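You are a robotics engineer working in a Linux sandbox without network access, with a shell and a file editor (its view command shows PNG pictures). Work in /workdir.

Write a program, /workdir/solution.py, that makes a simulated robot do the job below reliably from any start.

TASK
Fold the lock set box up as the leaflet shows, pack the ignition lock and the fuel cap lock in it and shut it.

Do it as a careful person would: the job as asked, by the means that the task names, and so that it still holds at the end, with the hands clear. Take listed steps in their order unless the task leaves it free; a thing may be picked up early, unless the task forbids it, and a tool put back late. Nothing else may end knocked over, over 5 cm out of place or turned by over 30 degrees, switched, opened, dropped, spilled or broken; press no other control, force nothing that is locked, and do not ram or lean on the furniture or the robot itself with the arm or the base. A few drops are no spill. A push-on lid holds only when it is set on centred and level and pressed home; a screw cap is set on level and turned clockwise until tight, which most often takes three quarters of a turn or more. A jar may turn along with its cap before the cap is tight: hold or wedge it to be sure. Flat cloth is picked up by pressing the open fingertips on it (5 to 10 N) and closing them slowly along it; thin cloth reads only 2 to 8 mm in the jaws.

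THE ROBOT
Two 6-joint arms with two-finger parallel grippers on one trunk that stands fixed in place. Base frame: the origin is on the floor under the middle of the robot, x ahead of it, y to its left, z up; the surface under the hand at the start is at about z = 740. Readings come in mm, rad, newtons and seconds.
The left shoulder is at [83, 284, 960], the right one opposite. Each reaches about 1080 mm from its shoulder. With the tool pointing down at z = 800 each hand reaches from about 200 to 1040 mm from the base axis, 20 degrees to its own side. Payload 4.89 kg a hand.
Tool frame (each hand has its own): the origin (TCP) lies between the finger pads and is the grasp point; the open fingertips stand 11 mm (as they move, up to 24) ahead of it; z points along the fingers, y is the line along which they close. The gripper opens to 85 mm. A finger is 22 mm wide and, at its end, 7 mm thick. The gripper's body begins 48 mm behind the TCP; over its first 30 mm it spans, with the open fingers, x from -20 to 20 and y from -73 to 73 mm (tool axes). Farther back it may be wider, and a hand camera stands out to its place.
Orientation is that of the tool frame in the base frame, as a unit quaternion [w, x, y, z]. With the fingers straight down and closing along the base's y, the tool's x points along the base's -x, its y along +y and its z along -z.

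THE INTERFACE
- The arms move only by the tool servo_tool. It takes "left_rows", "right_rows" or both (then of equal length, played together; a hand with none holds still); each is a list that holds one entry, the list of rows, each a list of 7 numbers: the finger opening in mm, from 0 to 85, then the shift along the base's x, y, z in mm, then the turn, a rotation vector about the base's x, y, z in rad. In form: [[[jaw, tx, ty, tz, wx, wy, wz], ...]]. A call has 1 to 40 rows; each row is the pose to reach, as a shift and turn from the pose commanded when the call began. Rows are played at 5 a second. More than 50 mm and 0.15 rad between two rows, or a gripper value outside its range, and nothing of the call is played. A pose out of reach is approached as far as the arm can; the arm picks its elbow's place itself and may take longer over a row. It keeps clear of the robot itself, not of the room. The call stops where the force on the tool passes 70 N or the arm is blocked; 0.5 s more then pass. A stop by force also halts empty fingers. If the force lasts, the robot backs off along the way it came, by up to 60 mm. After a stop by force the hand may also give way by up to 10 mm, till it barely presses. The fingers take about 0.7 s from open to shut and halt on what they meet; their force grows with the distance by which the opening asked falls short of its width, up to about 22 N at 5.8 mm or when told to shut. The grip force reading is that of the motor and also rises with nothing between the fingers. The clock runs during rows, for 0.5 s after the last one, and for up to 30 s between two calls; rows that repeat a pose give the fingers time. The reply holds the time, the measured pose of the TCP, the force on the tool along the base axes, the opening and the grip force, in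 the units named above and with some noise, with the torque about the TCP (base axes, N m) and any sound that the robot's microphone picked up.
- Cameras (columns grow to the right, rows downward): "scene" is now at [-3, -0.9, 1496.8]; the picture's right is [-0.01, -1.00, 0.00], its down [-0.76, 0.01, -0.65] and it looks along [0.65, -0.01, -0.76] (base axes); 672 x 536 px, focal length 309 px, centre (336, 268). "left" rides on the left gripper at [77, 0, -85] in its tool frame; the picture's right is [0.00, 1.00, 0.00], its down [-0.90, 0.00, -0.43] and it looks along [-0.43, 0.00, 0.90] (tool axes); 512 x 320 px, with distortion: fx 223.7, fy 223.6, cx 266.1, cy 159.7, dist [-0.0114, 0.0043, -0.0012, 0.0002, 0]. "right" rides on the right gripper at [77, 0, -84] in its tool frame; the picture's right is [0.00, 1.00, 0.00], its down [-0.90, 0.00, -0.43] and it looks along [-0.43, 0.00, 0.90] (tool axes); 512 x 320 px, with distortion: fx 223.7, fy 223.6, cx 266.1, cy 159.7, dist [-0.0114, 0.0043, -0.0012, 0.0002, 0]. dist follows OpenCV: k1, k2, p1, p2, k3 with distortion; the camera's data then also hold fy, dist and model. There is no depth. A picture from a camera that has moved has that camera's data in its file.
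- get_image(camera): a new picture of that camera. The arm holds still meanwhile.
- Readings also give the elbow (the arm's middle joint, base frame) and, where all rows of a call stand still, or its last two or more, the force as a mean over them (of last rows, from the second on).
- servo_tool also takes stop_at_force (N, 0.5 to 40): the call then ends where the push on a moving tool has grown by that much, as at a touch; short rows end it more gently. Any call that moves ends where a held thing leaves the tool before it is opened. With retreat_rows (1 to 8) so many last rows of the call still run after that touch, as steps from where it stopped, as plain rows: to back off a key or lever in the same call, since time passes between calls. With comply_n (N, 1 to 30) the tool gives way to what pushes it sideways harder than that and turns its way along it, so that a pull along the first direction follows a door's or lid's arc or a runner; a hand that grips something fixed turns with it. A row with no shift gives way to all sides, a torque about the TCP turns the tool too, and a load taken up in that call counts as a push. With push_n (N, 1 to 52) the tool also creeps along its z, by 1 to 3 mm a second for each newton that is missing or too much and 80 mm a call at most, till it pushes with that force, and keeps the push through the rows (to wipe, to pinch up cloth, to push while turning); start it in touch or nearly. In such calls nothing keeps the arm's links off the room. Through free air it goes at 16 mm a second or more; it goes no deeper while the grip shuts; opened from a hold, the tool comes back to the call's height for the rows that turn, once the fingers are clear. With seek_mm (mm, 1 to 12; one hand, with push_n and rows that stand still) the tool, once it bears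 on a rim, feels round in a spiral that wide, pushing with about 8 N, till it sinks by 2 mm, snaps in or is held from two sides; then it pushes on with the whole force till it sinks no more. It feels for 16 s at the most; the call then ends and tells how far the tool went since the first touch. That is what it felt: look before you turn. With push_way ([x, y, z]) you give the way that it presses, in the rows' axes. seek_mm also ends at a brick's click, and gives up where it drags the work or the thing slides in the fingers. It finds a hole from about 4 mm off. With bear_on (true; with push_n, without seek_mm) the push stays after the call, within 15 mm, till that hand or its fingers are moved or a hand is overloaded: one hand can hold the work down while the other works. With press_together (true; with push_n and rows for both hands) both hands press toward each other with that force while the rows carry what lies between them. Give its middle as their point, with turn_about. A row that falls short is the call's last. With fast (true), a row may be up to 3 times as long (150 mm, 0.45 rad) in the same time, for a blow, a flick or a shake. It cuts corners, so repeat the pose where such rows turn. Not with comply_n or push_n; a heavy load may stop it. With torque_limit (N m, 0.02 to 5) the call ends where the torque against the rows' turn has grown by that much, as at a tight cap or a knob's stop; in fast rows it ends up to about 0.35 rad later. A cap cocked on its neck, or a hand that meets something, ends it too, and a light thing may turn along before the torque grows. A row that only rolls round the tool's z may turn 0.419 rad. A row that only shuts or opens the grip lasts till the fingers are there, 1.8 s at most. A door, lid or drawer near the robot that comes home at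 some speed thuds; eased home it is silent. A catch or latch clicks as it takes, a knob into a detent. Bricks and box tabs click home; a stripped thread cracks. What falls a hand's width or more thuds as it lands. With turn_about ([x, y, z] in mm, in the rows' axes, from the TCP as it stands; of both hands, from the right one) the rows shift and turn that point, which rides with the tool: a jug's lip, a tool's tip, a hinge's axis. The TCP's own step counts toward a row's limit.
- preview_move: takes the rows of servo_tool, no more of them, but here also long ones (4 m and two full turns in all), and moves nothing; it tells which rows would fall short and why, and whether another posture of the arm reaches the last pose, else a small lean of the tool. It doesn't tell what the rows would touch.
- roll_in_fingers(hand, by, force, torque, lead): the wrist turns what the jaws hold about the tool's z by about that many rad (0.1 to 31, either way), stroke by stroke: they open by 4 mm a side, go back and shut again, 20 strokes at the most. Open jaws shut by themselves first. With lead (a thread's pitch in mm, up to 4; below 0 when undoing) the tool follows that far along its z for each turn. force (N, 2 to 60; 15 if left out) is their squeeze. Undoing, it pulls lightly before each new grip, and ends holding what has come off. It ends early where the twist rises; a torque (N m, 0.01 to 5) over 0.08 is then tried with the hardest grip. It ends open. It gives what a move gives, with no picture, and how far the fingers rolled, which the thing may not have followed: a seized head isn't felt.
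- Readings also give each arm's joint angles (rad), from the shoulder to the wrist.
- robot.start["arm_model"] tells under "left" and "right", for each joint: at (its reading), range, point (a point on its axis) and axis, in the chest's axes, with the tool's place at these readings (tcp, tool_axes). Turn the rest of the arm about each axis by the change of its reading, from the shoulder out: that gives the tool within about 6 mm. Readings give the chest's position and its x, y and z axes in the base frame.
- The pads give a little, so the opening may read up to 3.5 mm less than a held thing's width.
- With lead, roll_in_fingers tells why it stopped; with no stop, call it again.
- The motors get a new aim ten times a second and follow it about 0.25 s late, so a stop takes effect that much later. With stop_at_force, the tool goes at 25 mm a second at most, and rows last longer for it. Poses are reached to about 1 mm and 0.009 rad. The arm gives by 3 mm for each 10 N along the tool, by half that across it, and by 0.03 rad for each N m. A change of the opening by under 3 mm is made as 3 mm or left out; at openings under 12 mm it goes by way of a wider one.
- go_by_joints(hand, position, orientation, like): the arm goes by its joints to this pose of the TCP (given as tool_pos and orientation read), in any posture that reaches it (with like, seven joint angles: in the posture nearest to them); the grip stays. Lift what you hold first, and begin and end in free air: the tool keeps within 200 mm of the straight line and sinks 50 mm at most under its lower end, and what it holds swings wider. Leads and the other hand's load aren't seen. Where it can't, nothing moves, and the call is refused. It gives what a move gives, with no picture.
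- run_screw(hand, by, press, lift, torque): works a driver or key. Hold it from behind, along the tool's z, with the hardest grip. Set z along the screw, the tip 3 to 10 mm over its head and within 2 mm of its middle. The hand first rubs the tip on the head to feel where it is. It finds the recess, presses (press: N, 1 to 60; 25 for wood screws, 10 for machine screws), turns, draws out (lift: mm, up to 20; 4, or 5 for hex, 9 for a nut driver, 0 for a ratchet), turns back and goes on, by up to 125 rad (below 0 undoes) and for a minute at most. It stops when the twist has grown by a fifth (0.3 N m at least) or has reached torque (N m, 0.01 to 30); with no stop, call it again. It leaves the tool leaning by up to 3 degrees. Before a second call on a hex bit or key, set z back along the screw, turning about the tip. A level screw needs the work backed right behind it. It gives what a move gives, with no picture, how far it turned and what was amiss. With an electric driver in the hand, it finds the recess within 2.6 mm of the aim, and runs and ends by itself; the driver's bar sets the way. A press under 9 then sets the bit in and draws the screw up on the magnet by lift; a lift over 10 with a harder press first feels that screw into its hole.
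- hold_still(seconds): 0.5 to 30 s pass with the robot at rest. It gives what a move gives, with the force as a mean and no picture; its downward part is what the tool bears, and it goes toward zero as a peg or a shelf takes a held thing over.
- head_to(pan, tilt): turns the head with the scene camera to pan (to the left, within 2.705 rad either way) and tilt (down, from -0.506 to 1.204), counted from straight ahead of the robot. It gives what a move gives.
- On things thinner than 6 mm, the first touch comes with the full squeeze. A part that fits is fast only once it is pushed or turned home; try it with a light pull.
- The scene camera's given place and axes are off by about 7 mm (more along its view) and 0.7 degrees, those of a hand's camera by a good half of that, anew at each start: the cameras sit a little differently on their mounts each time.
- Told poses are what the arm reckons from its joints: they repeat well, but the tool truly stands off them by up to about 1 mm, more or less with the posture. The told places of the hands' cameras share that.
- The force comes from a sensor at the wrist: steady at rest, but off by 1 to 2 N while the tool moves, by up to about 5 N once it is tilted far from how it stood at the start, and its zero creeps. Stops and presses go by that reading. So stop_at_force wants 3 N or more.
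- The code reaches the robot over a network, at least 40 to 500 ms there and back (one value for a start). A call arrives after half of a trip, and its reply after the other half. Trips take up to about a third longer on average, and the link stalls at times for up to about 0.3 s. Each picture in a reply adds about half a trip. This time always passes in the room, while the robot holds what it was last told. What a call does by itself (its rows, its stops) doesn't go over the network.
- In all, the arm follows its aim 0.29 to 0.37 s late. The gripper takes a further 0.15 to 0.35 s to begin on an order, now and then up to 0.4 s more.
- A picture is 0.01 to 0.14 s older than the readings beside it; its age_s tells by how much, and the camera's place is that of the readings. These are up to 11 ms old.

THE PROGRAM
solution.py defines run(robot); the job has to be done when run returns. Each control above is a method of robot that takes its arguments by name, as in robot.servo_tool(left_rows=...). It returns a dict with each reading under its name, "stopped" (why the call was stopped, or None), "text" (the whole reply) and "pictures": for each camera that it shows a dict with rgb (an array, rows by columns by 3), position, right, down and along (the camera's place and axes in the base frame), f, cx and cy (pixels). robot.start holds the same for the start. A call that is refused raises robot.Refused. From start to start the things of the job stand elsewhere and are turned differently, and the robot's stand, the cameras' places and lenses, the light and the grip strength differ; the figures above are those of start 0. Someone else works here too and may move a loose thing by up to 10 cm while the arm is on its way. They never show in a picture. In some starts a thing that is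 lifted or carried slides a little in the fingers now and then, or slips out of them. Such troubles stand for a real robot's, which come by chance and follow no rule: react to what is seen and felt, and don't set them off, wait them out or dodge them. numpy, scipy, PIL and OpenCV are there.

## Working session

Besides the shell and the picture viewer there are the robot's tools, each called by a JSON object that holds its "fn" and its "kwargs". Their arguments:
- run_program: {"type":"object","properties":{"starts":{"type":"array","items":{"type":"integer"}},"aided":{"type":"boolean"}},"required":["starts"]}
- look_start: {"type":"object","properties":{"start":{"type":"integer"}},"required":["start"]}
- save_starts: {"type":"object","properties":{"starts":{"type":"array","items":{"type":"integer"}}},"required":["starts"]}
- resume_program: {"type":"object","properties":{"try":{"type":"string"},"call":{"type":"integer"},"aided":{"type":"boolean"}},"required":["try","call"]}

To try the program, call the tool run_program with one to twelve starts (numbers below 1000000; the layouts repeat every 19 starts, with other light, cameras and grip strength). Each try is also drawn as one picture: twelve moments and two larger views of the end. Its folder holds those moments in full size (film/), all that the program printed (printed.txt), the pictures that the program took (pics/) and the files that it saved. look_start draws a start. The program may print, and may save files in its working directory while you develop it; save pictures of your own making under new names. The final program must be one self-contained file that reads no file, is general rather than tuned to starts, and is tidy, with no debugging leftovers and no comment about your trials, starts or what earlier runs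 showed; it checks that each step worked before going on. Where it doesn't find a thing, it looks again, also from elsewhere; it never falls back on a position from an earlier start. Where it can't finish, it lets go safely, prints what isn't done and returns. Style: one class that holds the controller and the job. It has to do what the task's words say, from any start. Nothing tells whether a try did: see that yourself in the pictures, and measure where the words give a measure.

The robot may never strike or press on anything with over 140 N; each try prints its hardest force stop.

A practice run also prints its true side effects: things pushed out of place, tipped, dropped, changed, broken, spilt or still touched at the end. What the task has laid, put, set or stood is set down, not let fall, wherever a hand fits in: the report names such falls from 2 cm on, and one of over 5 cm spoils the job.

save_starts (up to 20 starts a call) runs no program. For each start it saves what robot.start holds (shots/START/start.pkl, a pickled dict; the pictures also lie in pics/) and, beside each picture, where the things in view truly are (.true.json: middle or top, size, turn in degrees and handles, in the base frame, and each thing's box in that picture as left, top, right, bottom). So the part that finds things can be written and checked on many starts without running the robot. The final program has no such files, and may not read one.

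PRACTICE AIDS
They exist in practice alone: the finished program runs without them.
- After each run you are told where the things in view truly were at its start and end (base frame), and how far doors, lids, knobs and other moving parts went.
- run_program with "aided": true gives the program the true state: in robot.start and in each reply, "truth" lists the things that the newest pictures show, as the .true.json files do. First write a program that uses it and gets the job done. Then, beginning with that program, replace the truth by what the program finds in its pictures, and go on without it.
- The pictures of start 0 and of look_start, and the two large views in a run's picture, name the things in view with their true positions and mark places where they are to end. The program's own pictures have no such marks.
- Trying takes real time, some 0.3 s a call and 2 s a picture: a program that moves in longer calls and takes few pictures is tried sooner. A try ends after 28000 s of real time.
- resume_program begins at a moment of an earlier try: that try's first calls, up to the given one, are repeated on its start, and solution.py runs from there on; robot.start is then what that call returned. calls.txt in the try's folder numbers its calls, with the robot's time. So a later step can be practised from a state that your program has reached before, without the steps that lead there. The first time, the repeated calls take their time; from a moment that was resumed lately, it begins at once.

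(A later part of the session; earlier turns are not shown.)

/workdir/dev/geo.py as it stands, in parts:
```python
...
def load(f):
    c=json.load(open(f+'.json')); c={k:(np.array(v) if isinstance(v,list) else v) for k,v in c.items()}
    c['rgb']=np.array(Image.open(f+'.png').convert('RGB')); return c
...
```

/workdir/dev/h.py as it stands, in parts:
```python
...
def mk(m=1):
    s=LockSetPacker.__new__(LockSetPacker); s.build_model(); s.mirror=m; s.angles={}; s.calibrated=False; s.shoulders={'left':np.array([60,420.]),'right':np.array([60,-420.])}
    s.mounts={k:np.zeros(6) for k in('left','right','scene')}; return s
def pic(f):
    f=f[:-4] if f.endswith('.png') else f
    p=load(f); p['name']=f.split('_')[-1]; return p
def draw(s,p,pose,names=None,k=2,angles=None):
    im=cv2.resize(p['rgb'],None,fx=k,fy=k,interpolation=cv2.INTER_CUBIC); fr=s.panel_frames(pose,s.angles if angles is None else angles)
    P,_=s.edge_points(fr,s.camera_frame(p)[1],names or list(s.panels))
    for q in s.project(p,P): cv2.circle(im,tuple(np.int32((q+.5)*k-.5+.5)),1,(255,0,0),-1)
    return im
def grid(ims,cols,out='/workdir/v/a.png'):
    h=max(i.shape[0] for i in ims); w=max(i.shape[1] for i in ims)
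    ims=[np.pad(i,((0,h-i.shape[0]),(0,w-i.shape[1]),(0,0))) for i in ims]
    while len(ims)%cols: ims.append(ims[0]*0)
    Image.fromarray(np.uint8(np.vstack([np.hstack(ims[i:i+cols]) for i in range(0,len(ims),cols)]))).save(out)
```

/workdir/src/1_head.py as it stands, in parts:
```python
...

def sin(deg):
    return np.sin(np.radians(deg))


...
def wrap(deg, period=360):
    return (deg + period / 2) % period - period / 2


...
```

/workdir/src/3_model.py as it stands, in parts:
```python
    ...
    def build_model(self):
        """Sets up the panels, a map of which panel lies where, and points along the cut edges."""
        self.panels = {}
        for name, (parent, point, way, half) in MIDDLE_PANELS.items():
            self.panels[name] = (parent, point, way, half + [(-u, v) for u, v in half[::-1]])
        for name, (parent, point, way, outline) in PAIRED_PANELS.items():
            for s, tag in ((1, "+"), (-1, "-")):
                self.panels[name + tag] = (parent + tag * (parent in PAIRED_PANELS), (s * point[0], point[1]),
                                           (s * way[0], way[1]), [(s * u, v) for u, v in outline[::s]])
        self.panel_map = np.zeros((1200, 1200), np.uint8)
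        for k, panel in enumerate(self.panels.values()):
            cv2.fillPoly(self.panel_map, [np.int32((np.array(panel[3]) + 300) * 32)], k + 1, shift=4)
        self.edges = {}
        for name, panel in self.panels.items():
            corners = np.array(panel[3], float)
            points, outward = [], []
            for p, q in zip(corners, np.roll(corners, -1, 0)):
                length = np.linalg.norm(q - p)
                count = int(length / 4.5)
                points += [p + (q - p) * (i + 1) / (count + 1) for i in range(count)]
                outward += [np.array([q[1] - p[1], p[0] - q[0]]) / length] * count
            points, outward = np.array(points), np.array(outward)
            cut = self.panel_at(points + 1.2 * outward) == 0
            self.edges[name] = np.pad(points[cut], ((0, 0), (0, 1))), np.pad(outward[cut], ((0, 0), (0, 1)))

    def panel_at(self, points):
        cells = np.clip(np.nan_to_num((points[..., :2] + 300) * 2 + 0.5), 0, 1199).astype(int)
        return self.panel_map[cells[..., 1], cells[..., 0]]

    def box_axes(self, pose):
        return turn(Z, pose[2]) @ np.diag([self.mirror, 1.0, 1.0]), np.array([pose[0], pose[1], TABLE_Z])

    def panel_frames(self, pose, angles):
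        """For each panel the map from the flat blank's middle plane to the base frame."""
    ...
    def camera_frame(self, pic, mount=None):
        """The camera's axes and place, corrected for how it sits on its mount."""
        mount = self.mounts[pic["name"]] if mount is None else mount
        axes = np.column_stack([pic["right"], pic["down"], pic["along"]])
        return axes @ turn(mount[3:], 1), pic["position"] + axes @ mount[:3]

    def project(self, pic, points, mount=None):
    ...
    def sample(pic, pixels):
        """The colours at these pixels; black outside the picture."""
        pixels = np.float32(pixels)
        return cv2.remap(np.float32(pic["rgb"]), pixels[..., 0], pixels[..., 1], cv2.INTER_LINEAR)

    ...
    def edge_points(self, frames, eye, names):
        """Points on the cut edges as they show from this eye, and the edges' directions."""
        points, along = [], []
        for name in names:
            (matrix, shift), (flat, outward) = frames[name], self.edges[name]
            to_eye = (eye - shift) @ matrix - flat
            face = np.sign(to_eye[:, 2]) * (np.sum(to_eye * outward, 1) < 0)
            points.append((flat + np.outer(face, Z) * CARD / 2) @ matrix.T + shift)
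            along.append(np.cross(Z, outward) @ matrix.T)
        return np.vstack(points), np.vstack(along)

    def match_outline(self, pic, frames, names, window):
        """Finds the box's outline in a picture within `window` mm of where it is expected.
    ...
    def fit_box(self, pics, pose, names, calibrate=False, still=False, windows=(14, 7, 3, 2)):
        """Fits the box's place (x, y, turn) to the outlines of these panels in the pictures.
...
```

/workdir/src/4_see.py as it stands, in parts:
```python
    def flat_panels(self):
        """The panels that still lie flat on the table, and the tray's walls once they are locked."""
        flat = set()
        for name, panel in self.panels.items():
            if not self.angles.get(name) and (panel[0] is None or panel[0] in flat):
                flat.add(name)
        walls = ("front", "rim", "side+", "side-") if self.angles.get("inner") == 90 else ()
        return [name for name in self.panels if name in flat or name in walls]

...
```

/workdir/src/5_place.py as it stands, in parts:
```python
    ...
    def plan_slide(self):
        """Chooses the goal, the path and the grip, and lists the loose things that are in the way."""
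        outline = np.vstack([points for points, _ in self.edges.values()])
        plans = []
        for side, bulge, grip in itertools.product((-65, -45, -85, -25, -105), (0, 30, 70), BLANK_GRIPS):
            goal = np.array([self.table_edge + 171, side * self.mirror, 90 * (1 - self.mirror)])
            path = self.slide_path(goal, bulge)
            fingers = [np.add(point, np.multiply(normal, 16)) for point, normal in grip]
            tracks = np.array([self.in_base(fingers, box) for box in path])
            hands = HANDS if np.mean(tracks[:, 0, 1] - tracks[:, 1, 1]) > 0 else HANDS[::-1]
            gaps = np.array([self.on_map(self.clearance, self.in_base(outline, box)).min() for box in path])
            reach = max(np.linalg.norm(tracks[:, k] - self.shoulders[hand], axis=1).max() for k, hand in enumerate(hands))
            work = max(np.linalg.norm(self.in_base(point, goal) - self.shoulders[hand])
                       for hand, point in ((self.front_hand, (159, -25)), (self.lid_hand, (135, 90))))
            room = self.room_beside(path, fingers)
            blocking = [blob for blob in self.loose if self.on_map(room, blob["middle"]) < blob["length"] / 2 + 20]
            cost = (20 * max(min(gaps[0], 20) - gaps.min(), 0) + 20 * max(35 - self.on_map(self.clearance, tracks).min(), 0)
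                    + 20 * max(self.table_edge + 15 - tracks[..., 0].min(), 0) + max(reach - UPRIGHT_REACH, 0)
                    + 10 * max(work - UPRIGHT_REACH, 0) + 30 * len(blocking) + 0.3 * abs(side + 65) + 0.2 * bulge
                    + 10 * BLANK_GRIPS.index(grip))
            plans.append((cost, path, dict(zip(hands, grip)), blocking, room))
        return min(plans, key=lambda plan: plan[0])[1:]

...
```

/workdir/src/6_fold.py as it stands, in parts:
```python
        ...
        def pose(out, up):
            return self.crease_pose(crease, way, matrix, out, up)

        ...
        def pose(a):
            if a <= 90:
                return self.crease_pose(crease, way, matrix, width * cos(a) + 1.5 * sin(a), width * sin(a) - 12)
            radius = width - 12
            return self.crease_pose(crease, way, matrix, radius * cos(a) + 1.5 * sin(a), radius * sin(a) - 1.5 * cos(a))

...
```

```bash
cd /workdir && python3 - <<'E'
import json
for r in ('032_start9',):
    for s in json.load(open(f'runs/{r}/shots.json')): print(s['n'],s['cam'],s['where'][:4],{k:round(v) for k,v in s['ang'].items() if abs(v)>1})
E
ls runs/032_start9/pics | grep png | tr '\n' ' '; cat dev/geo.py dev/mont.py
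```

```text
3 scene ['survey:496', 'locate_box', 'lay_out_blank'] {}
5 left ['look_from:239', 'look_at_box', 'locate_box', 'lay_out_blank'] {}
6 right ['look_from:239', 'look_at_box', 'locate_box', 'lay_out_blank'] {}
16 right ['slide_blank:652', 'lay_out_blank'] {}
17 left ['slide_blank:652', 'lay_out_blank'] {}
25 scene ['survey:496', 'locate_box', 'lay_out_blank'] {}
27 left ['look_from:239', 'look_at_box', 'locate_box', 'lay_out_blank'] {}
28 right ['look_from:239', 'look_at_box', 'locate_box', 'lay_out_blank'] {}
32 left ['look_from:239', 'calibrate', 'lay_out_blank'] {}
34 left ['look_from:239', 'calibrate', 'lay_out_blank'] {}
36 left ['look_from:239', 'calibrate', 'lay_out_blank'] {}
40 right ['look_from:239', 'calibrate', 'lay_out_blank'] {}
42 right ['look_from:239', 'calibrate', 'lay_out_blank'] {}
44 right ['look_from:239', 'calibrate', 'lay_out_blank'] {}
47 left ['look_from:239', 'look_at_box', 'inspect', 'fold_sides'] {}
48 right ['look_from:239', 'look_at_box', 'inspect', 'fold_sides'] {}
73 left ['look_from:239', 'look_at_box', 'inspect', 'fold_ears'] {'Lf': -5, 'Ls': 84, 'Lb': -5, 'Rs': 84}
74 right ['look_from:239', 'look_at_box', 'inspect', 'fold_ears'] {'Lf': -5, 'Ls': 84, 'Lb': -5, 'Rs': 84}
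90 left ['look_from:239', 'look_at_box', 'inspect', 'fold_ears'] {'Lf': 83, 'Rf': 84, 'Ls': 81, 'Lb': -5, 'Rs': 81}
91 right ['look_from:239', 'look_at_box', 'inspect', 'fold_ears'] {'Lf': 83, 'Rf': 84, 'Ls': 81, 'Lb': -5, 'Rs': 81}
107 left ['look_from:239', 'look_at_box', 'inspect', 'fold_front'] {'Lf': 83, 'Rf': 84, 'Ls': 81, 'Rs': 81, 'Lb': 83}
108 right ['look_from:239', 'look_at_box', 'inspect', 'fold_front'] {'Lf': 83, 'Rf': 84, 'Ls': 81, 'Rs': 81, 'Lb': 83}
151 left ['look_from:239', 'look_at_box', 'inspect', 'fold_lid_flaps'] {'T': 82, 'I': 97, 'F': 90, 'Lf': 90, 'Rf': 90, 'Ls': 89, 'Rs': 89, 'Lb': 83}
152 right ['look_from:239', 'look_at_box', 'inspect', 'fold_lid_flaps'] {'T': 82, 'I': 97, 'F': 90, 'Lf': 90, 'Rf': 90, 'Ls': 89, 'Rs': 89, 'Lb': 83}
188 scene ['survey_quietly:994', 'pack'] {}
191 right ['look_from:239', 'examine', 'pack'] {'Fl': 51, 'Lw': 95, 'Rw': 94, 'Lb': 83}
197 right ['pack:983'] {'Fl': 51, 'Lw': 95, 'Rw': 94, 'Lb': 83, 'Rb': 86}
200 right ['pack:987'] {'T': 82, 'Rs': 89, 'Rb': 86, 'I': 97, 'Rf': 90, 'F': 89, 'Lb': 83, 'Ls': 89, 'Rw': 94, 'Lw': 95}
205 scene ['survey_quietly:994', 'pack'] {}
208 left ['look_from:239', 'examine', 'pack'] {'T': 82, 'F': 89, 'I': 97, 'Ls': 89, 'Rf': 90, 'Lb': 83, 'Rs': 89}
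214 left ['pack:983'] {'F': 89, 'T': 82, 'I': 97, 'Ls': 89, 'Rf': 90, 'Lb': 83, 'Rs': 89, 'Rb': 86}
216 left ['pack:987'] {'Ls': 89, 'Lb': 83, 'T': 82, 'I': 97, 'F': 89, 'Rb': 86, 'Rf': 90, 'Rs': 89, 'Lw': 95, 'Rw': 94}
221 left ['look_from:239', 'look_at_box', 'inspect', 'shut_lid'] {'T': 82, 'I': 97, 'F': 89, 'Fl': 51, 'Lw': 95, 'Rf': 90, 'Ls': 89, 'Rw': 94, 'Rs': 89, 'Lb': 83}
222 right ['look_from:239', 'look_at_box', 'inspect', 'shut_lid'] {'T': 82, 'I': 97, 'F': 89, 'Lf': 90, 'Fl': 51, 'Lw': 95, 'Ls': 89, 'Rw': 94, 'Rs': 89, 'Lb': 83}
251 left ['look_from:239', 'look_at_box', 'inspect', 'shut_lid'] {'Fl': 45, 'Lid': 33, 'Lw': 95, 'T': 95, 'Rw': 94, 'F': 89, 'I': 84, 'Lf': 90, 'Ls': 90, 'B': 29, 'Rs': 90, 'Lb': 84}
252 right ['look_from:239', 'look_at_box', 'inspect', 'shut_lid'] {'Fl': 45, 'Lid': 33, 'Lw': 95, 'T': 95, 'Rw': 94, 'F': 89, 'I': 84, 'Lf': 90, 'Rf': 90, 'Ls': 90, 'B': 29, 'Rs': 90}
000_left.png 000_right.png 000_scene.png 003_scene.png 006_left.png 007_right.png 021_right.png 022_left.png 032_scene.png 035_left.png 036_right.png 041_left.png 044_left.png 047_left.png 052_right.png 055_right.png 057_right.png 061_left.png 062_right.png 095_left.png 096_right.png 115_left.png 116_right.png 134_left.png 135_right.png 183_left.png 184_right.png 225_scene.png 228_right.png 234_right.png 238_right.png 243_scene.png 246_left.png 252_left.png 254_left.png 260_left.png 261_right.png 292_left.png 293_right.png import numpy as np, json, cv2
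from PIL import Image
def load(f):
    c=json.load(open(f+'.json')); c={k:(np.array(v) if isinstance(v,list) else v) for k,v in c.items()}
    c['rgb']=np.array(Image.open(f+'.png').convert('RGB')); return c
def project(c,P):
    d=np.asarray(P,float)-c['position']; z=d@c['along']; x=d@c['right']/z; y=d@c['down']/z
    if 'dist' in c:
        k1,k2,p1,p2,k3=c['dist']; r2=x*x+y*y; k=1+k1*r2+k2*r2**2+k3*r2**3
        x,y=x*k+2*p1*x*y+p2*(r2+2*x*x), y*k+p1*(r2+2*y*y)+2*p2*x*y
    return np.stack([c['cx']+c['f']*x, c['cy']+c.get('fy',c['f'])*y],-1)
import sys
from PIL import Image, ImageDraw
def mont(files,out,cols=2,scale=1.5,crop=None):
    ims=[Image.open(f).convert('RGB') for f in files]
    if crop: ims=[i.crop(crop) for i in ims]
    w=int(max(i.width for i in ims)*scale);h=int(max(i.height for i in ims)*scale)
    W=Image.new('RGB',(w*cols,h*((len(ims)+cols-1)//cols)))
    for j,(f,i) in enumerate(zip(files,ims)):
        i=i.resize((int(i.width*scale),int(i.height*scale)),Image.LANCZOS)
        ImageDraw.Draw(i).text((4,4),f.split('/')[-1],fill=(255,0,0))
        W.paste(i,((j%cols)*w,(j//cols)*h))
    W.save(out)
if __name__=='__main__':
    mont(sys.argv[4:],sys.argv[1],int(sys.argv[2]),float(sys.argv[3]))
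```

```bash
cd /workdir && P=runs/032_start9/pics; python3 dev/mont.py v/a.png 2 1.6 $P/134_left.png $P/135_right.png $P/183_left.png $P/184_right.png $P/260_left.png $P/261_right.png
```

```text
(no output)
```

View /workdir/v/a.png

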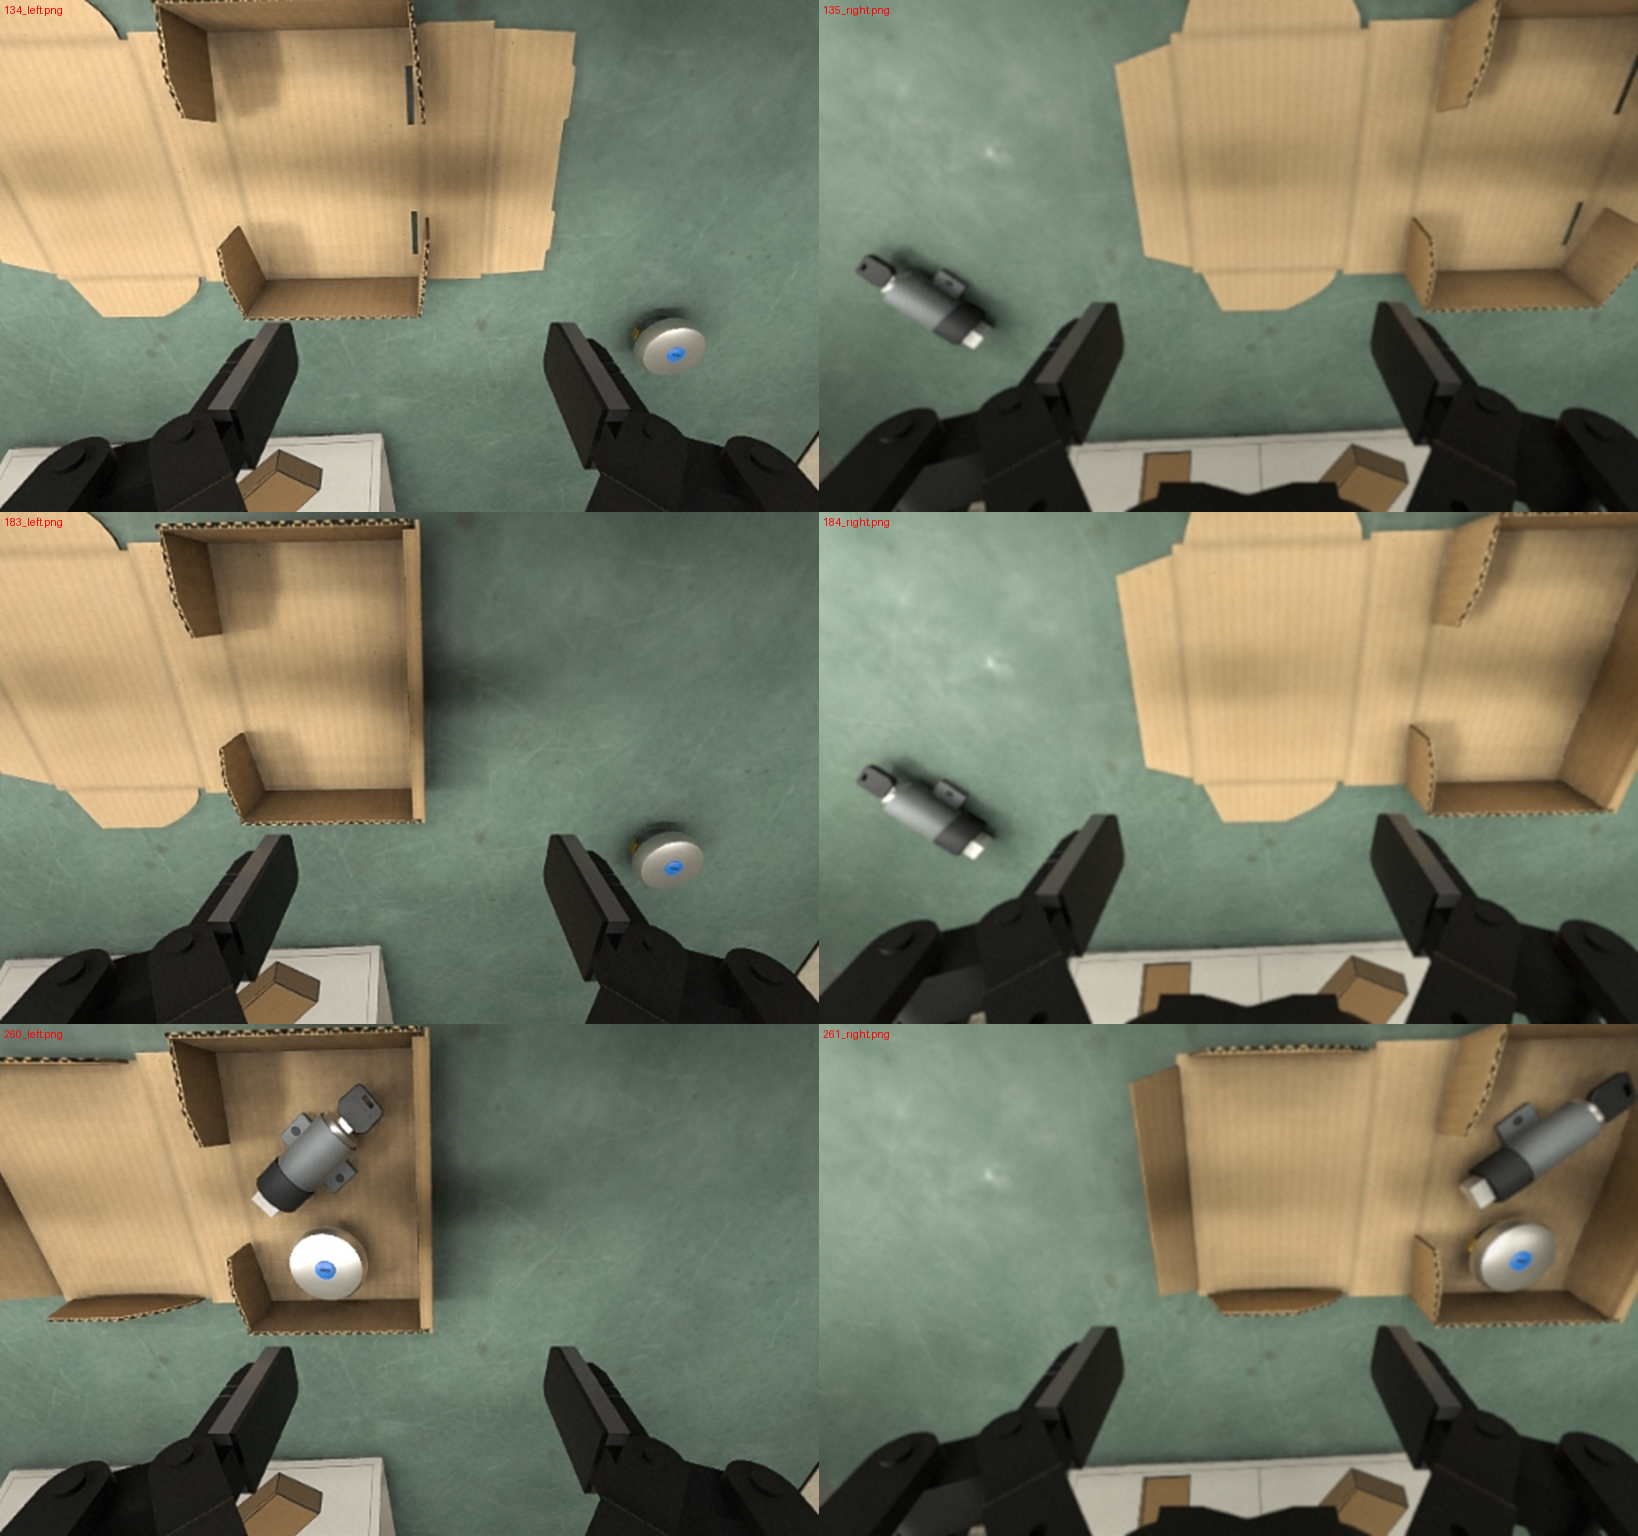

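```bash
cd /workdir && cat >> dev/h.py <<'E'
def shots(run):
    d='/workdir/runs/'+run if '/' not in run else run
    S=json.load(open(d+'/shots.json')); F=sorted([f for f in glob.glob(d+'/pics/*.png') if '/000_' not in f],key=lambda f:int(f.split('/')[-1].split('_')[0]))
    assert len(S)==len(F),(run,len(S),len(F))
    for s,f in zip(S,F): s['f']=f; s['run']=d.split('/')[-1]
    return S
def spic(s):
    p=pic(s['f']); p['position']=p['position']-Z*s['rise']; return p
NAMES={'F':'front','T':'rim','I':'inner','B':'back','Lid':'lid','Fl':'flap'}
def true_angles(sh):
    m=sh['mirror']; A={}
    for k,v in sh['ang'].items():
        if k in NAMES: A[NAMES[k]]=v
        else: A[{'s':'side','f':'front ear','b':'back ear','w':'wing'}[k[1]]+('+' if (k[0]=='R')==(m>0) else '-')]=v
    return A
def state(group):
    s=mk(group[0]['mirror']); s.box=np.array(group[0]['box']); s.angles=dict(group[0]['angles']); s.table_edge=group[0]['edge']; s.calibrated=True
    for g in group: s.mounts[g['cam']]=np.array(g['mount'])
    return s,[spic(g) for g in group]
def groups(run,where='inspect'):
    S=[s for s in shots(run) if where in s['where']]; G=[]
    for s in S:
        if G and s['n']==G[-1][-1]['n']+1: G[-1].append(s)
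        else: G.append([s])
    return G
def err(s,pose,true):
    d=(np.array(true)-pose)[:2]@s.box_axes(pose)[0][:2,:2]; return np.array([*d,wrap(true[2]-pose[2])])
E
python3 - <<'E'
exec(open('/workdir/dev/h.py').read())
G=groups('032_start9')
g=G[-2]; s,P=state(g)
# all edges incl. creases
for name,panel in s.panels.items():
    c=np.array(panel[3],float); pts=[];out=[]
    for p,q in zip(c,np.roll(c,-1,0)):
        L=np.linalg.norm(q-p); n=int(L/4.5); pts+=[p+(q-p)*(i+1)/(n+1) for i in range(n)]; out+=[np.array([q[1]-p[1],p[0]-q[0]])/L]*n
    s.edges[name]=np.pad(pts,((0,0),(0,1))),np.pad(out,((0,0),(0,1)))
A=true_angles(g[0]); A.update(true_angles(g[1])); print(A)
ims=[draw(s,p,g[0]['true'],names=['front','back','lid','side+','side-','wing+','wing-','flap'],k=4,angles=A) for p in P]
grid([ims[0][:850,:1200],ims[1][:850,700:1900]],1)
E
```

```text
{'rim': 81.8, 'inner': 97.2, 'front': 89.4, 'flap': 51.1, 'wing+': 95.3, 'front ear-': 89.6, 'side+': 88.8, 'lid': 0.0, 'wing-': 94.0, 'side-': 88.8, 'back ear+': 83.2, 'back': 0.0, 'front ear+': 89.6}
```

View /workdir/v/a.png

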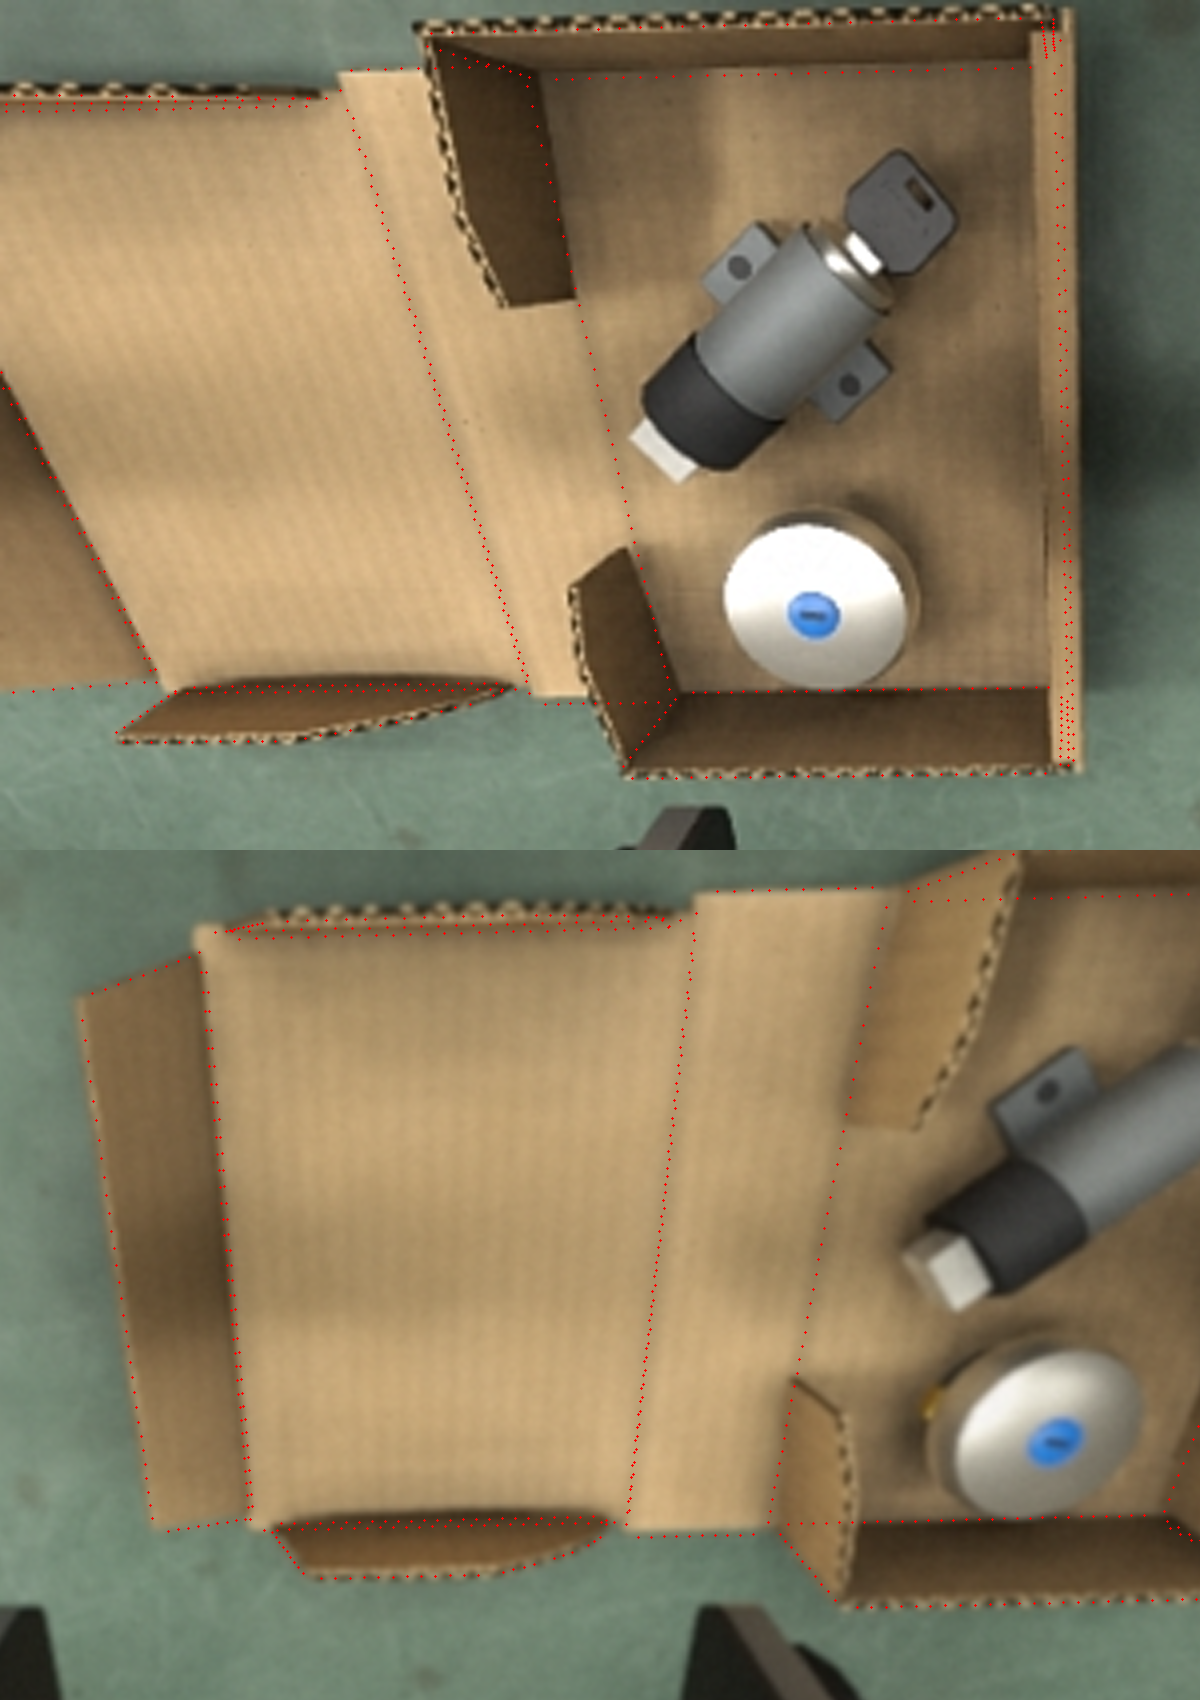

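```bash
cd /workdir && python3 - <<'E'
import re
p='src/3_model.py'; t=open(p).read()
t=t.replace('''            cut = self.panel_at(points + 1.2 * outward) == 0
            self.edges[name] = np.pad(points[cut], ((0, 0), (0, 1))), np.pad(outward[cut], ((0, 0), (0, 1)))
''','''            cut = self.panel_at(points + 1.2 * outward) == 0
            self.edges[name] = np.pad(points, ((0, 0), (0, 1))), np.pad(outward, ((0, 0), (0, 1))), cut
''')
t=t.replace('points along the cut edges."""','points along their edges."""')
t=t.replace('''"""Points on the cut edges as they show from this eye, and the edges' directions."""''','''"""Points on the panels' edges as they show from this eye, and the edges' directions."""''')
t=t.replace('''(matrix, shift), (flat, outward) = frames[name], self.edges[name]''','''(matrix, shift), (flat, outward, cut) = frames[name], self.edges[name]''')
t=t.replace('''face = np.sign(to_eye[:, 2]) * (np.sum(to_eye * outward, 1) < 0)''','''face = np.where(cut, np.sign(to_eye[:, 2]) * (np.sum(to_eye * outward, 1) < 0), -1)''')
t=t.replace('''        walls = ("front", "rim", "side+", "side-") if self.angles.get("inner") == 90 else ()
        return [name for name in self.panels if name in flat or name in walls]''','''        return [name for name in self.panels if name in flat or (name == "front" and self.angles.get("inner") == 90)]''')
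open(p,'w').write(t)
p='src/5_place.py'; t=open(p).read()
t=t.replace("[points for points, _ in self.edges.values()]","[points[cut] for points, _, cut in self.edges.values()]")
open(p,'w').write(t)
E
python3 - <<'E'
exec(open('/workdir/dev/h.py').read())
for run in ['029_start0','029_start4','032_start1','032_start16','032_start4','032_start9']:
  try: G=groups(run)
  except Exception as e: print(run,e); continue
  for g in G:
    if len(g)!=2 or g[0]['true'] is None: continue
    s,P=state(g); t=time.time()
    pose,ag=s.fit_box(P,s.box,s.flat_panels(),windows=(10,5,3,2))
    print(run,g[0]['n'],g[0]['where'][-1],err(s,pose,g[0]['true']),round(ag,2),round(time.time()-t,2))
E
```

```text
029_start0 47 fold_sides [ 1.01 -0.95  0.07] 0.96 0.1
029_start0 72 fold_ears [ 0.77 -0.99  0.12] 0.95 0.08
029_start0 89 fold_ears [ 0.92 -1.2   0.1 ] 0.95 0.08
029_start0 106 fold_front [ 0.72 -0.94  0.05] 0.93 0.08
029_start0 145 fold_lid_flaps [-3.75 -1.75 -0.92] 0.35 0.09
029_start0 216 shut_lid [-3.89  2.1  -2.17] 0.23 0.08
029_start0 222 shut_lid [-3.87  2.35 -2.14] 0.22 0.07
029_start0 228 shut_lid [-3.87  2.26 -2.16] 0.22 0.08
029_start0 234 shut_lid [-3.89  2.21 -2.17] 0.23 0.07
029_start4 47 fold_sides [-0.05  0.84 -0.1 ] 0.96 0.09
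029_start4 73 fold_ears [-0.36  0.36 -0.12] 0.97 0.08
029_start4 90 fold_ears [-0.45  0.29 -0.03] 0.95 0.08
029_start4 107 fold_front [-0.44  0.66 -0.07] 0.94 0.08
029_start4 148 fold_lid_flaps [-4.15  0.74  0.87] 0.38 0.09
032_start1 65 fold_sides [ 1.19 -0.07 -0.13] 0.94 0.1
032_start1 91 fold_ears [ 1.08 -1.08 -0.13] 0.92 0.08
032_start1 108 fold_ears [ 1.37 -1.22 -0.09] 0.93 0.08
032_start1 125 fold_front [ 1.09 -1.03 -0.09] 0.91 0.08
032_start1 168 fold_lid_flaps [-0.08 -0.66  0.14] 0.7 0.09
032_start1 239 shut_lid [-0.01  0.88  0.69] 0.61 0.08
032_start1 269 shut_lid [ 2.15 -0.44 -0.31] 0.33 0.07
032_start1 275 shut_lid [-25.05  30.15  75.7 ] 0.09 0.08
032_start1 281 shut_lid [-31.01  26.85  84.02] 0.15 0.07
032_start1 287 shut_lid [-23.88  23.19  89.2 ] 0.24 0.08
032_start16 65 fold_sides [ 1.36  0.99 -0.01] 0.96 0.09
032_start16 90 fold_ears [1.3  0.91 0.04] 0.95 0.08
032_start16 107 fold_ears [ 0.92  1.01 -0.07] 0.94 0.08
032_start16 124 fold_front [ 1.04  1.06 -0.06] 0.89 0.08
032_start16 171 fold_lid_flaps [-0.63  2.37 -0.39] 0.72 0.09
032_start4 47 fold_sides [-0.08  0.81 -0.18] 0.96 0.09
032_start4 73 fold_ears [-0.38  0.95 -0.14] 0.97 0.08
032_start4 90 fold_ears [-0.37  0.98 -0.09] 0.98 0.08
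032_start4 107 fold_front [-0.3   0.54 -0.15] 0.94 0.08
032_start4 154 fold_lid_flaps [-1.35  1.62  0.16] 0.73 0.09
032_start9 47 fold_sides [ 1.14  1.35 -0.01] 0.89 0.1
032_start9 73 fold_ears [ 0.95  0.71 -0.1 ] 0.95 0.08
032_start9 90 fold_ears [ 1.1   0.48 -0.11] 0.94 0.08
032_start9 107 fold_front [ 1.02  0.71 -0.08] 0.89 0.08
032_start9 151 fold_lid_flaps [-0.61  1.83  0.42] 0.66 0.09
032_start9 221 shut_lid [-0.49  2.82  0.92] 0.61 0.08
032_start9 251 shut_lid [-0.36  2.44  0.16] 0.61 0.07
```

```bash
cd /workdir && cat >> dev/h.py <<'E'
def drawmatch(s,p,pose,names,window=5,k=3):
    im=cv2.resize(p['rgb'],None,fx=k,fy=k,interpolation=cv2.INTER_CUBIC); fr=s.panel_frames(pose,s.angles)
    P,_=s.edge_points(fr,s.camera_frame(p)[1],names); f,px,n,c=s.match_outline(p,fr,names,window)
    for q in s.project(p,P)[f]: cv2.circle(im,tuple(np.int32((q+.5)*k)),1,(255,0,0),-1)
    for q in px: cv2.circle(im,tuple(np.int32((q+.5)*k)),1,(0,0,255),-1)
    return im
E
python3 - <<'E'
exec(open('/workdir/dev/h.py').read())
g=[g for g in groups('032_start9') if g[0]['n']==151][0]; s,P=state(g); print(s.angles,s.flat_panels(),true_angles(g[0]))
ims=[drawmatch(s,p,g[0]['true'],s.flat_panels()) for p in P]
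grid([ims[0][:650,:900],ims[1][:650,500:]],2)
E
```

```text
{'side+': 90, 'side-': 90, 'front ear+': 90, 'front ear-': 90, 'back ear+': 90, 'back ear-': 90, 'front': 90, 'rim': 90, 'inner': 90} ['floor', 'front', 'rim', 'back', 'lid', 'flap', 'side+', 'side-', 'wing+', 'wing-'] {'rim': 82.0, 'inner': 97.1, 'front': 89.5, 'front ear+': 89.6, 'front ear-': 89.6, 'lid': -0.0, 'side+': 88.9, 'flap': 0.0, 'wing+': 0.0, 'side-': 88.9, 'back ear+': 83.3, 'back': -0.0}
```

View /workdir/v/a.png

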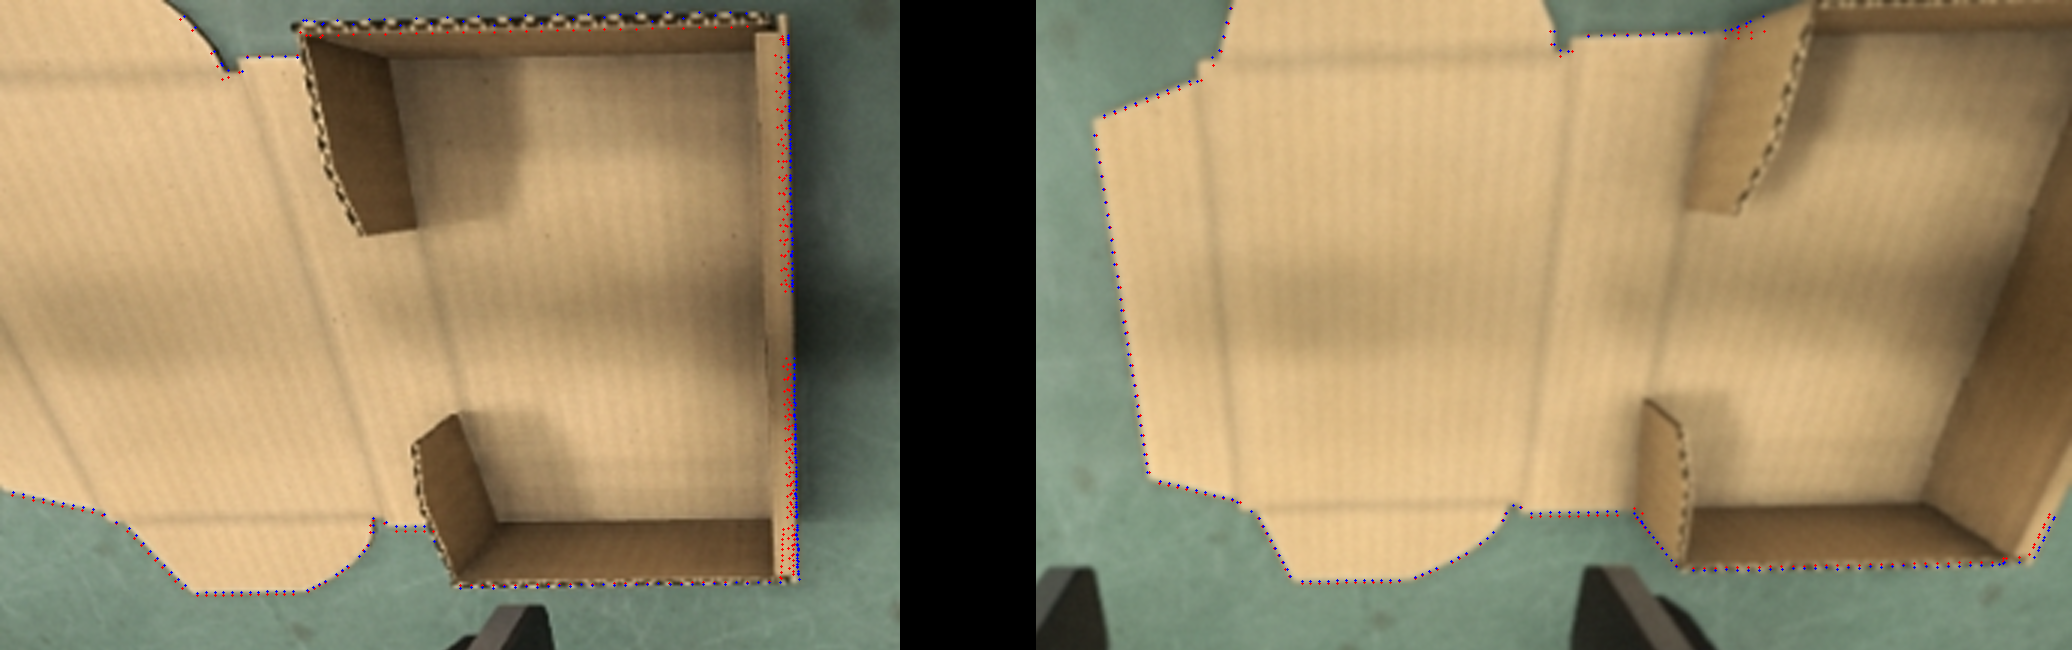

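```bash
cd /workdir && grep -n "def flat_panels" src/*.py && python3 - <<'E'
import re
p='src/3_model.py'; t=open(p).read()
a=t.index('        self.edges = {}\n'); b=t.index('    def panel_at')
t=t[:a]+'''        self.edges = {}
        for name, outline in [(name, panel[3]) for name, panel in self.panels.items()] + [("tray", TRAY_TOP)]:
            corners = np.array([(*corner, 0)[:3] for corner in outline], float)
            points, outward = [], []
            for p, q in zip(corners, np.roll(corners, -1, 0)):
                length = np.linalg.norm(q - p)
                count = int(length / 4.5)
                points += [p + (q - p) * (i + 1) / (count + 1) for i in range(count)]
                outward += [np.cross(q - p, Z) / length] * count
            points, outward = np.array(points), np.array(outward)
            cut = outward[:, 1] < 0.5 if name == "tray" else self.panel_at(points + 1.2 * outward) == 0
            self.edges[name] = points[cut], outward[cut]

'''+t[b:]
t=t.replace('points along their edges."""','points along the cut edges."""')
t=t.replace('''"""Points on the panels' edges as they show from this eye, and the edges' directions."""''','''"""Points on the cut edges as they show from this eye, and the edges' directions."""''')
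t=t.replace('''(matrix, shift), (flat, outward, cut) = frames[name], self.edges[name]''','''(matrix, shift), (flat, outward) = frames.get(name, frames["floor"]), self.edges[name]''')
t=t.replace('''face = np.where(cut, np.sign(to_eye[:, 2]) * (np.sum(to_eye * outward, 1) < 0), -1)''','''face = np.sign(to_eye[:, 2]) * (np.sum(to_eye * outward, 1) < 0)''')
open(p,'w').write(t)
for p in ('src/3_model.py','src/4_see.py'):
    t=open(p).read()
    t=t.replace('''        walls = ("front", "rim", "side+", "side-") if self.angles.get("inner") == 90 else ()
        return [name for name in self.panels if name in flat or name in walls]''','''        return sorted(flat - {"floor"}) + ["tray"] * (self.angles.get("inner") == 90)''')
    open(p,'w').write(t)
p='src/5_place.py'; t=open(p).read()
t=t.replace("[points[cut] for points, _, cut in self.edges.values()]","[self.edges[name][0] for name in self.panels]")
open(p,'w').write(t)
p='src/1_head.py'; t=open(p).read()
t=t.replace('''

def sin(deg)''','''
# The outer top edge of the tray once its walls are locked.
TRAY_TOP = [(-93.8, -71, 47), (93.8, -71, 47), (93.8, 64, 47), (-93.8, 64, 47)]


def sin(deg)''')
open(p,'w').write(t)
E
cat > dev/t3.py <<'E'
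exec(open('/workdir/dev/h.py').read())
for run in sys.argv[1:]:
  G=groups(run)
  for g in G:
    if len(g)!=2 or g[0]['true'] is None: continue
    s,P=state(g); t=time.time()
    pose,ag=s.fit_box(P,s.box,s.flat_panels(),windows=(10,5,3,2))
    o=f"{run} {g[0]['n']} {g[0]['where'][-1]} {err(s,pose,g[0]['true'])} {ag:.2f}"
    if 'tray' in s.flat_panels():
        pose,ag=s.fit_box(P,s.box,['tray'],windows=(10,5,3,2)); o+=f" tray {err(s,pose,g[0]['true'])} {ag:.2f}"
    print(o)
E
python3 dev/t3.py 029_start0 029_start4 032_start1 032_start16 032_start4 032_start9 | grep -v fold_ears
```

```text
src/4_see.py:2:    def flat_panels(self):
029_start0 47 fold_sides [ 1.01 -0.94  0.07] 0.97
029_start0 106 fold_front [ 0.71 -0.94  0.06] 0.94
029_start0 145 fold_lid_flaps [-1.72 -1.88 -0.41] 0.73 tray [-2.02 -4.98 -0.03] 0.60
029_start0 216 shut_lid [-2.21 -4.37 -0.66] 0.47 tray [-2.41 -5.77  0.05] 0.45
029_start0 222 shut_lid [-2.3  -4.09 -0.82] 0.49 tray [-2.56 -5.49  0.04] 0.45
029_start0 228 shut_lid [-2.31 -4.14 -0.72] 0.48 tray [-2.48 -5.61  0.03] 0.45
029_start0 234 shut_lid [-2.2  -4.54 -0.68] 0.47 tray [-2.39 -5.91  0.03] 0.45
029_start4 47 fold_sides [-0.06  0.84 -0.1 ] 0.97
029_start4 107 fold_front [-0.45  0.66 -0.07] 0.95
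029_start4 148 fold_lid_flaps [-2.09  0.45  0.35] 0.71 tray [-2.64 -4.5  -0.16] 0.56
032_start1 65 fold_sides [ 1.19 -0.07 -0.13] 0.95
032_start1 125 fold_front [ 1.08 -1.03 -0.09] 0.93
032_start1 168 fold_lid_flaps [ 1.34 -1.2  -0.19] 0.87 tray [ 0.99 -0.99 -0.13] 0.86
032_start1 239 shut_lid [ 0.84 -0.72 -0.26] 0.88 tray [ 0.9  -0.7  -0.19] 0.90
032_start1 269 shut_lid [ 0.3  -0.68 -0.41] 0.62 tray [ 0.3  -0.68 -0.41] 0.62
032_start1 275 shut_lid [-14.36  38.09  88.24] 0.00 tray [-14.36  38.09  88.24] 0.00
032_start1 281 shut_lid [-14.49  37.22  89.07] 0.00 tray [-14.49  37.22  89.07] 0.00
032_start1 287 shut_lid [-14.14  25.73  84.87] 0.15 tray [-14.14  25.73  84.87] 0.15
032_start16 65 fold_sides [ 1.35  1.   -0.01] 0.97
032_start16 124 fold_front [ 1.03  1.06 -0.05] 0.91
032_start16 171 fold_lid_flaps [1.24 0.89 0.11] 0.86 tray [1.23 0.92 0.11] 0.98
032_start4 47 fold_sides [-0.1   0.8  -0.18] 0.97
032_start4 107 fold_front [-0.32  0.54 -0.16] 0.96
032_start4 154 fold_lid_flaps [ 0.41  0.32 -0.32] 0.94 tray [ 0.36  0.14 -0.23] 0.92
032_start9 47 fold_sides [ 1.13  1.34 -0.01] 0.90
032_start9 107 fold_front [ 1.01  0.69 -0.08] 0.92
032_start9 151 fold_lid_flaps [ 1.35  1.17 -0.04] 0.83 tray [1.34 1.43 0.03] 0.72
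032_start9 221 shut_lid [1.21 1.32 0.01] 0.70 tray [1.23 1.34 0.01] 0.73
032_start9 251 shut_lid [1.88 1.81 0.18] 0.73 tray [1.88 1.81 0.18] 0.73
```

```bash
cd /workdir && cat > dev/t4.py <<'E'
exec(open('/workdir/dev/h.py').read())
FL={'side':((140,-60),(140,60)),'front ear':((138,-68),(138,-104)),'back ear':((138,68),(138,101)),'wing':((127.2,170),(127.2,222))}
def prof(s,p,name,ang,A):
    (p0,p1)=FL[name[:-1]]; sg=1 if name[-1]=='+' else -1
    L=abs(p1[1]-p0[1]); t=np.arange(0,L,.75)
    pts=np.stack([np.full(len(t),p0[0]*sg),p0[1]+t*np.sign(p1[1]-p0[1]),0*t],1)
    m,sh=s.panel_frames(s.box,{**A,name:ang})[name]
    return t,s.sample(p,s.project(p,pts@m.T+sh)[None])[0].mean(-1)
g=[g for g in groups('032_start9') if g[0]['n']==221][0]; s,P=state(g)
s.box=s.fit_box(P,s.box,s.flat_panels(),windows=(10,5,3,2))[0]; A=true_angles(g[0]); A.update(true_angles(g[1]))
for name,p in (('side+',P[0]),('side-',P[0]),('wing+',P[1]),('wing-',P[1]),('back ear+',P[0])):
    t,v=prof(s,p,name,A[name],A); v=v-v.mean()
    ps=np.arange(5,12,.1); amp=[abs(np.mean(v*np.exp(2j*np.pi*t/q))) for q in ps]; print(name,ps[np.argmax(amp)],max(amp))
E
python3 dev/t4.py
```

```text
side+ 7.69999999999999 10.370516137094905
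side- 7.69999999999999 13.47176917319404
wing+ 7.599999999999991 3.5900091218050685
wing- 7.69999999999999 14.524744180270556
back ear+ 7.3999999999999915 10.257952947640213
```

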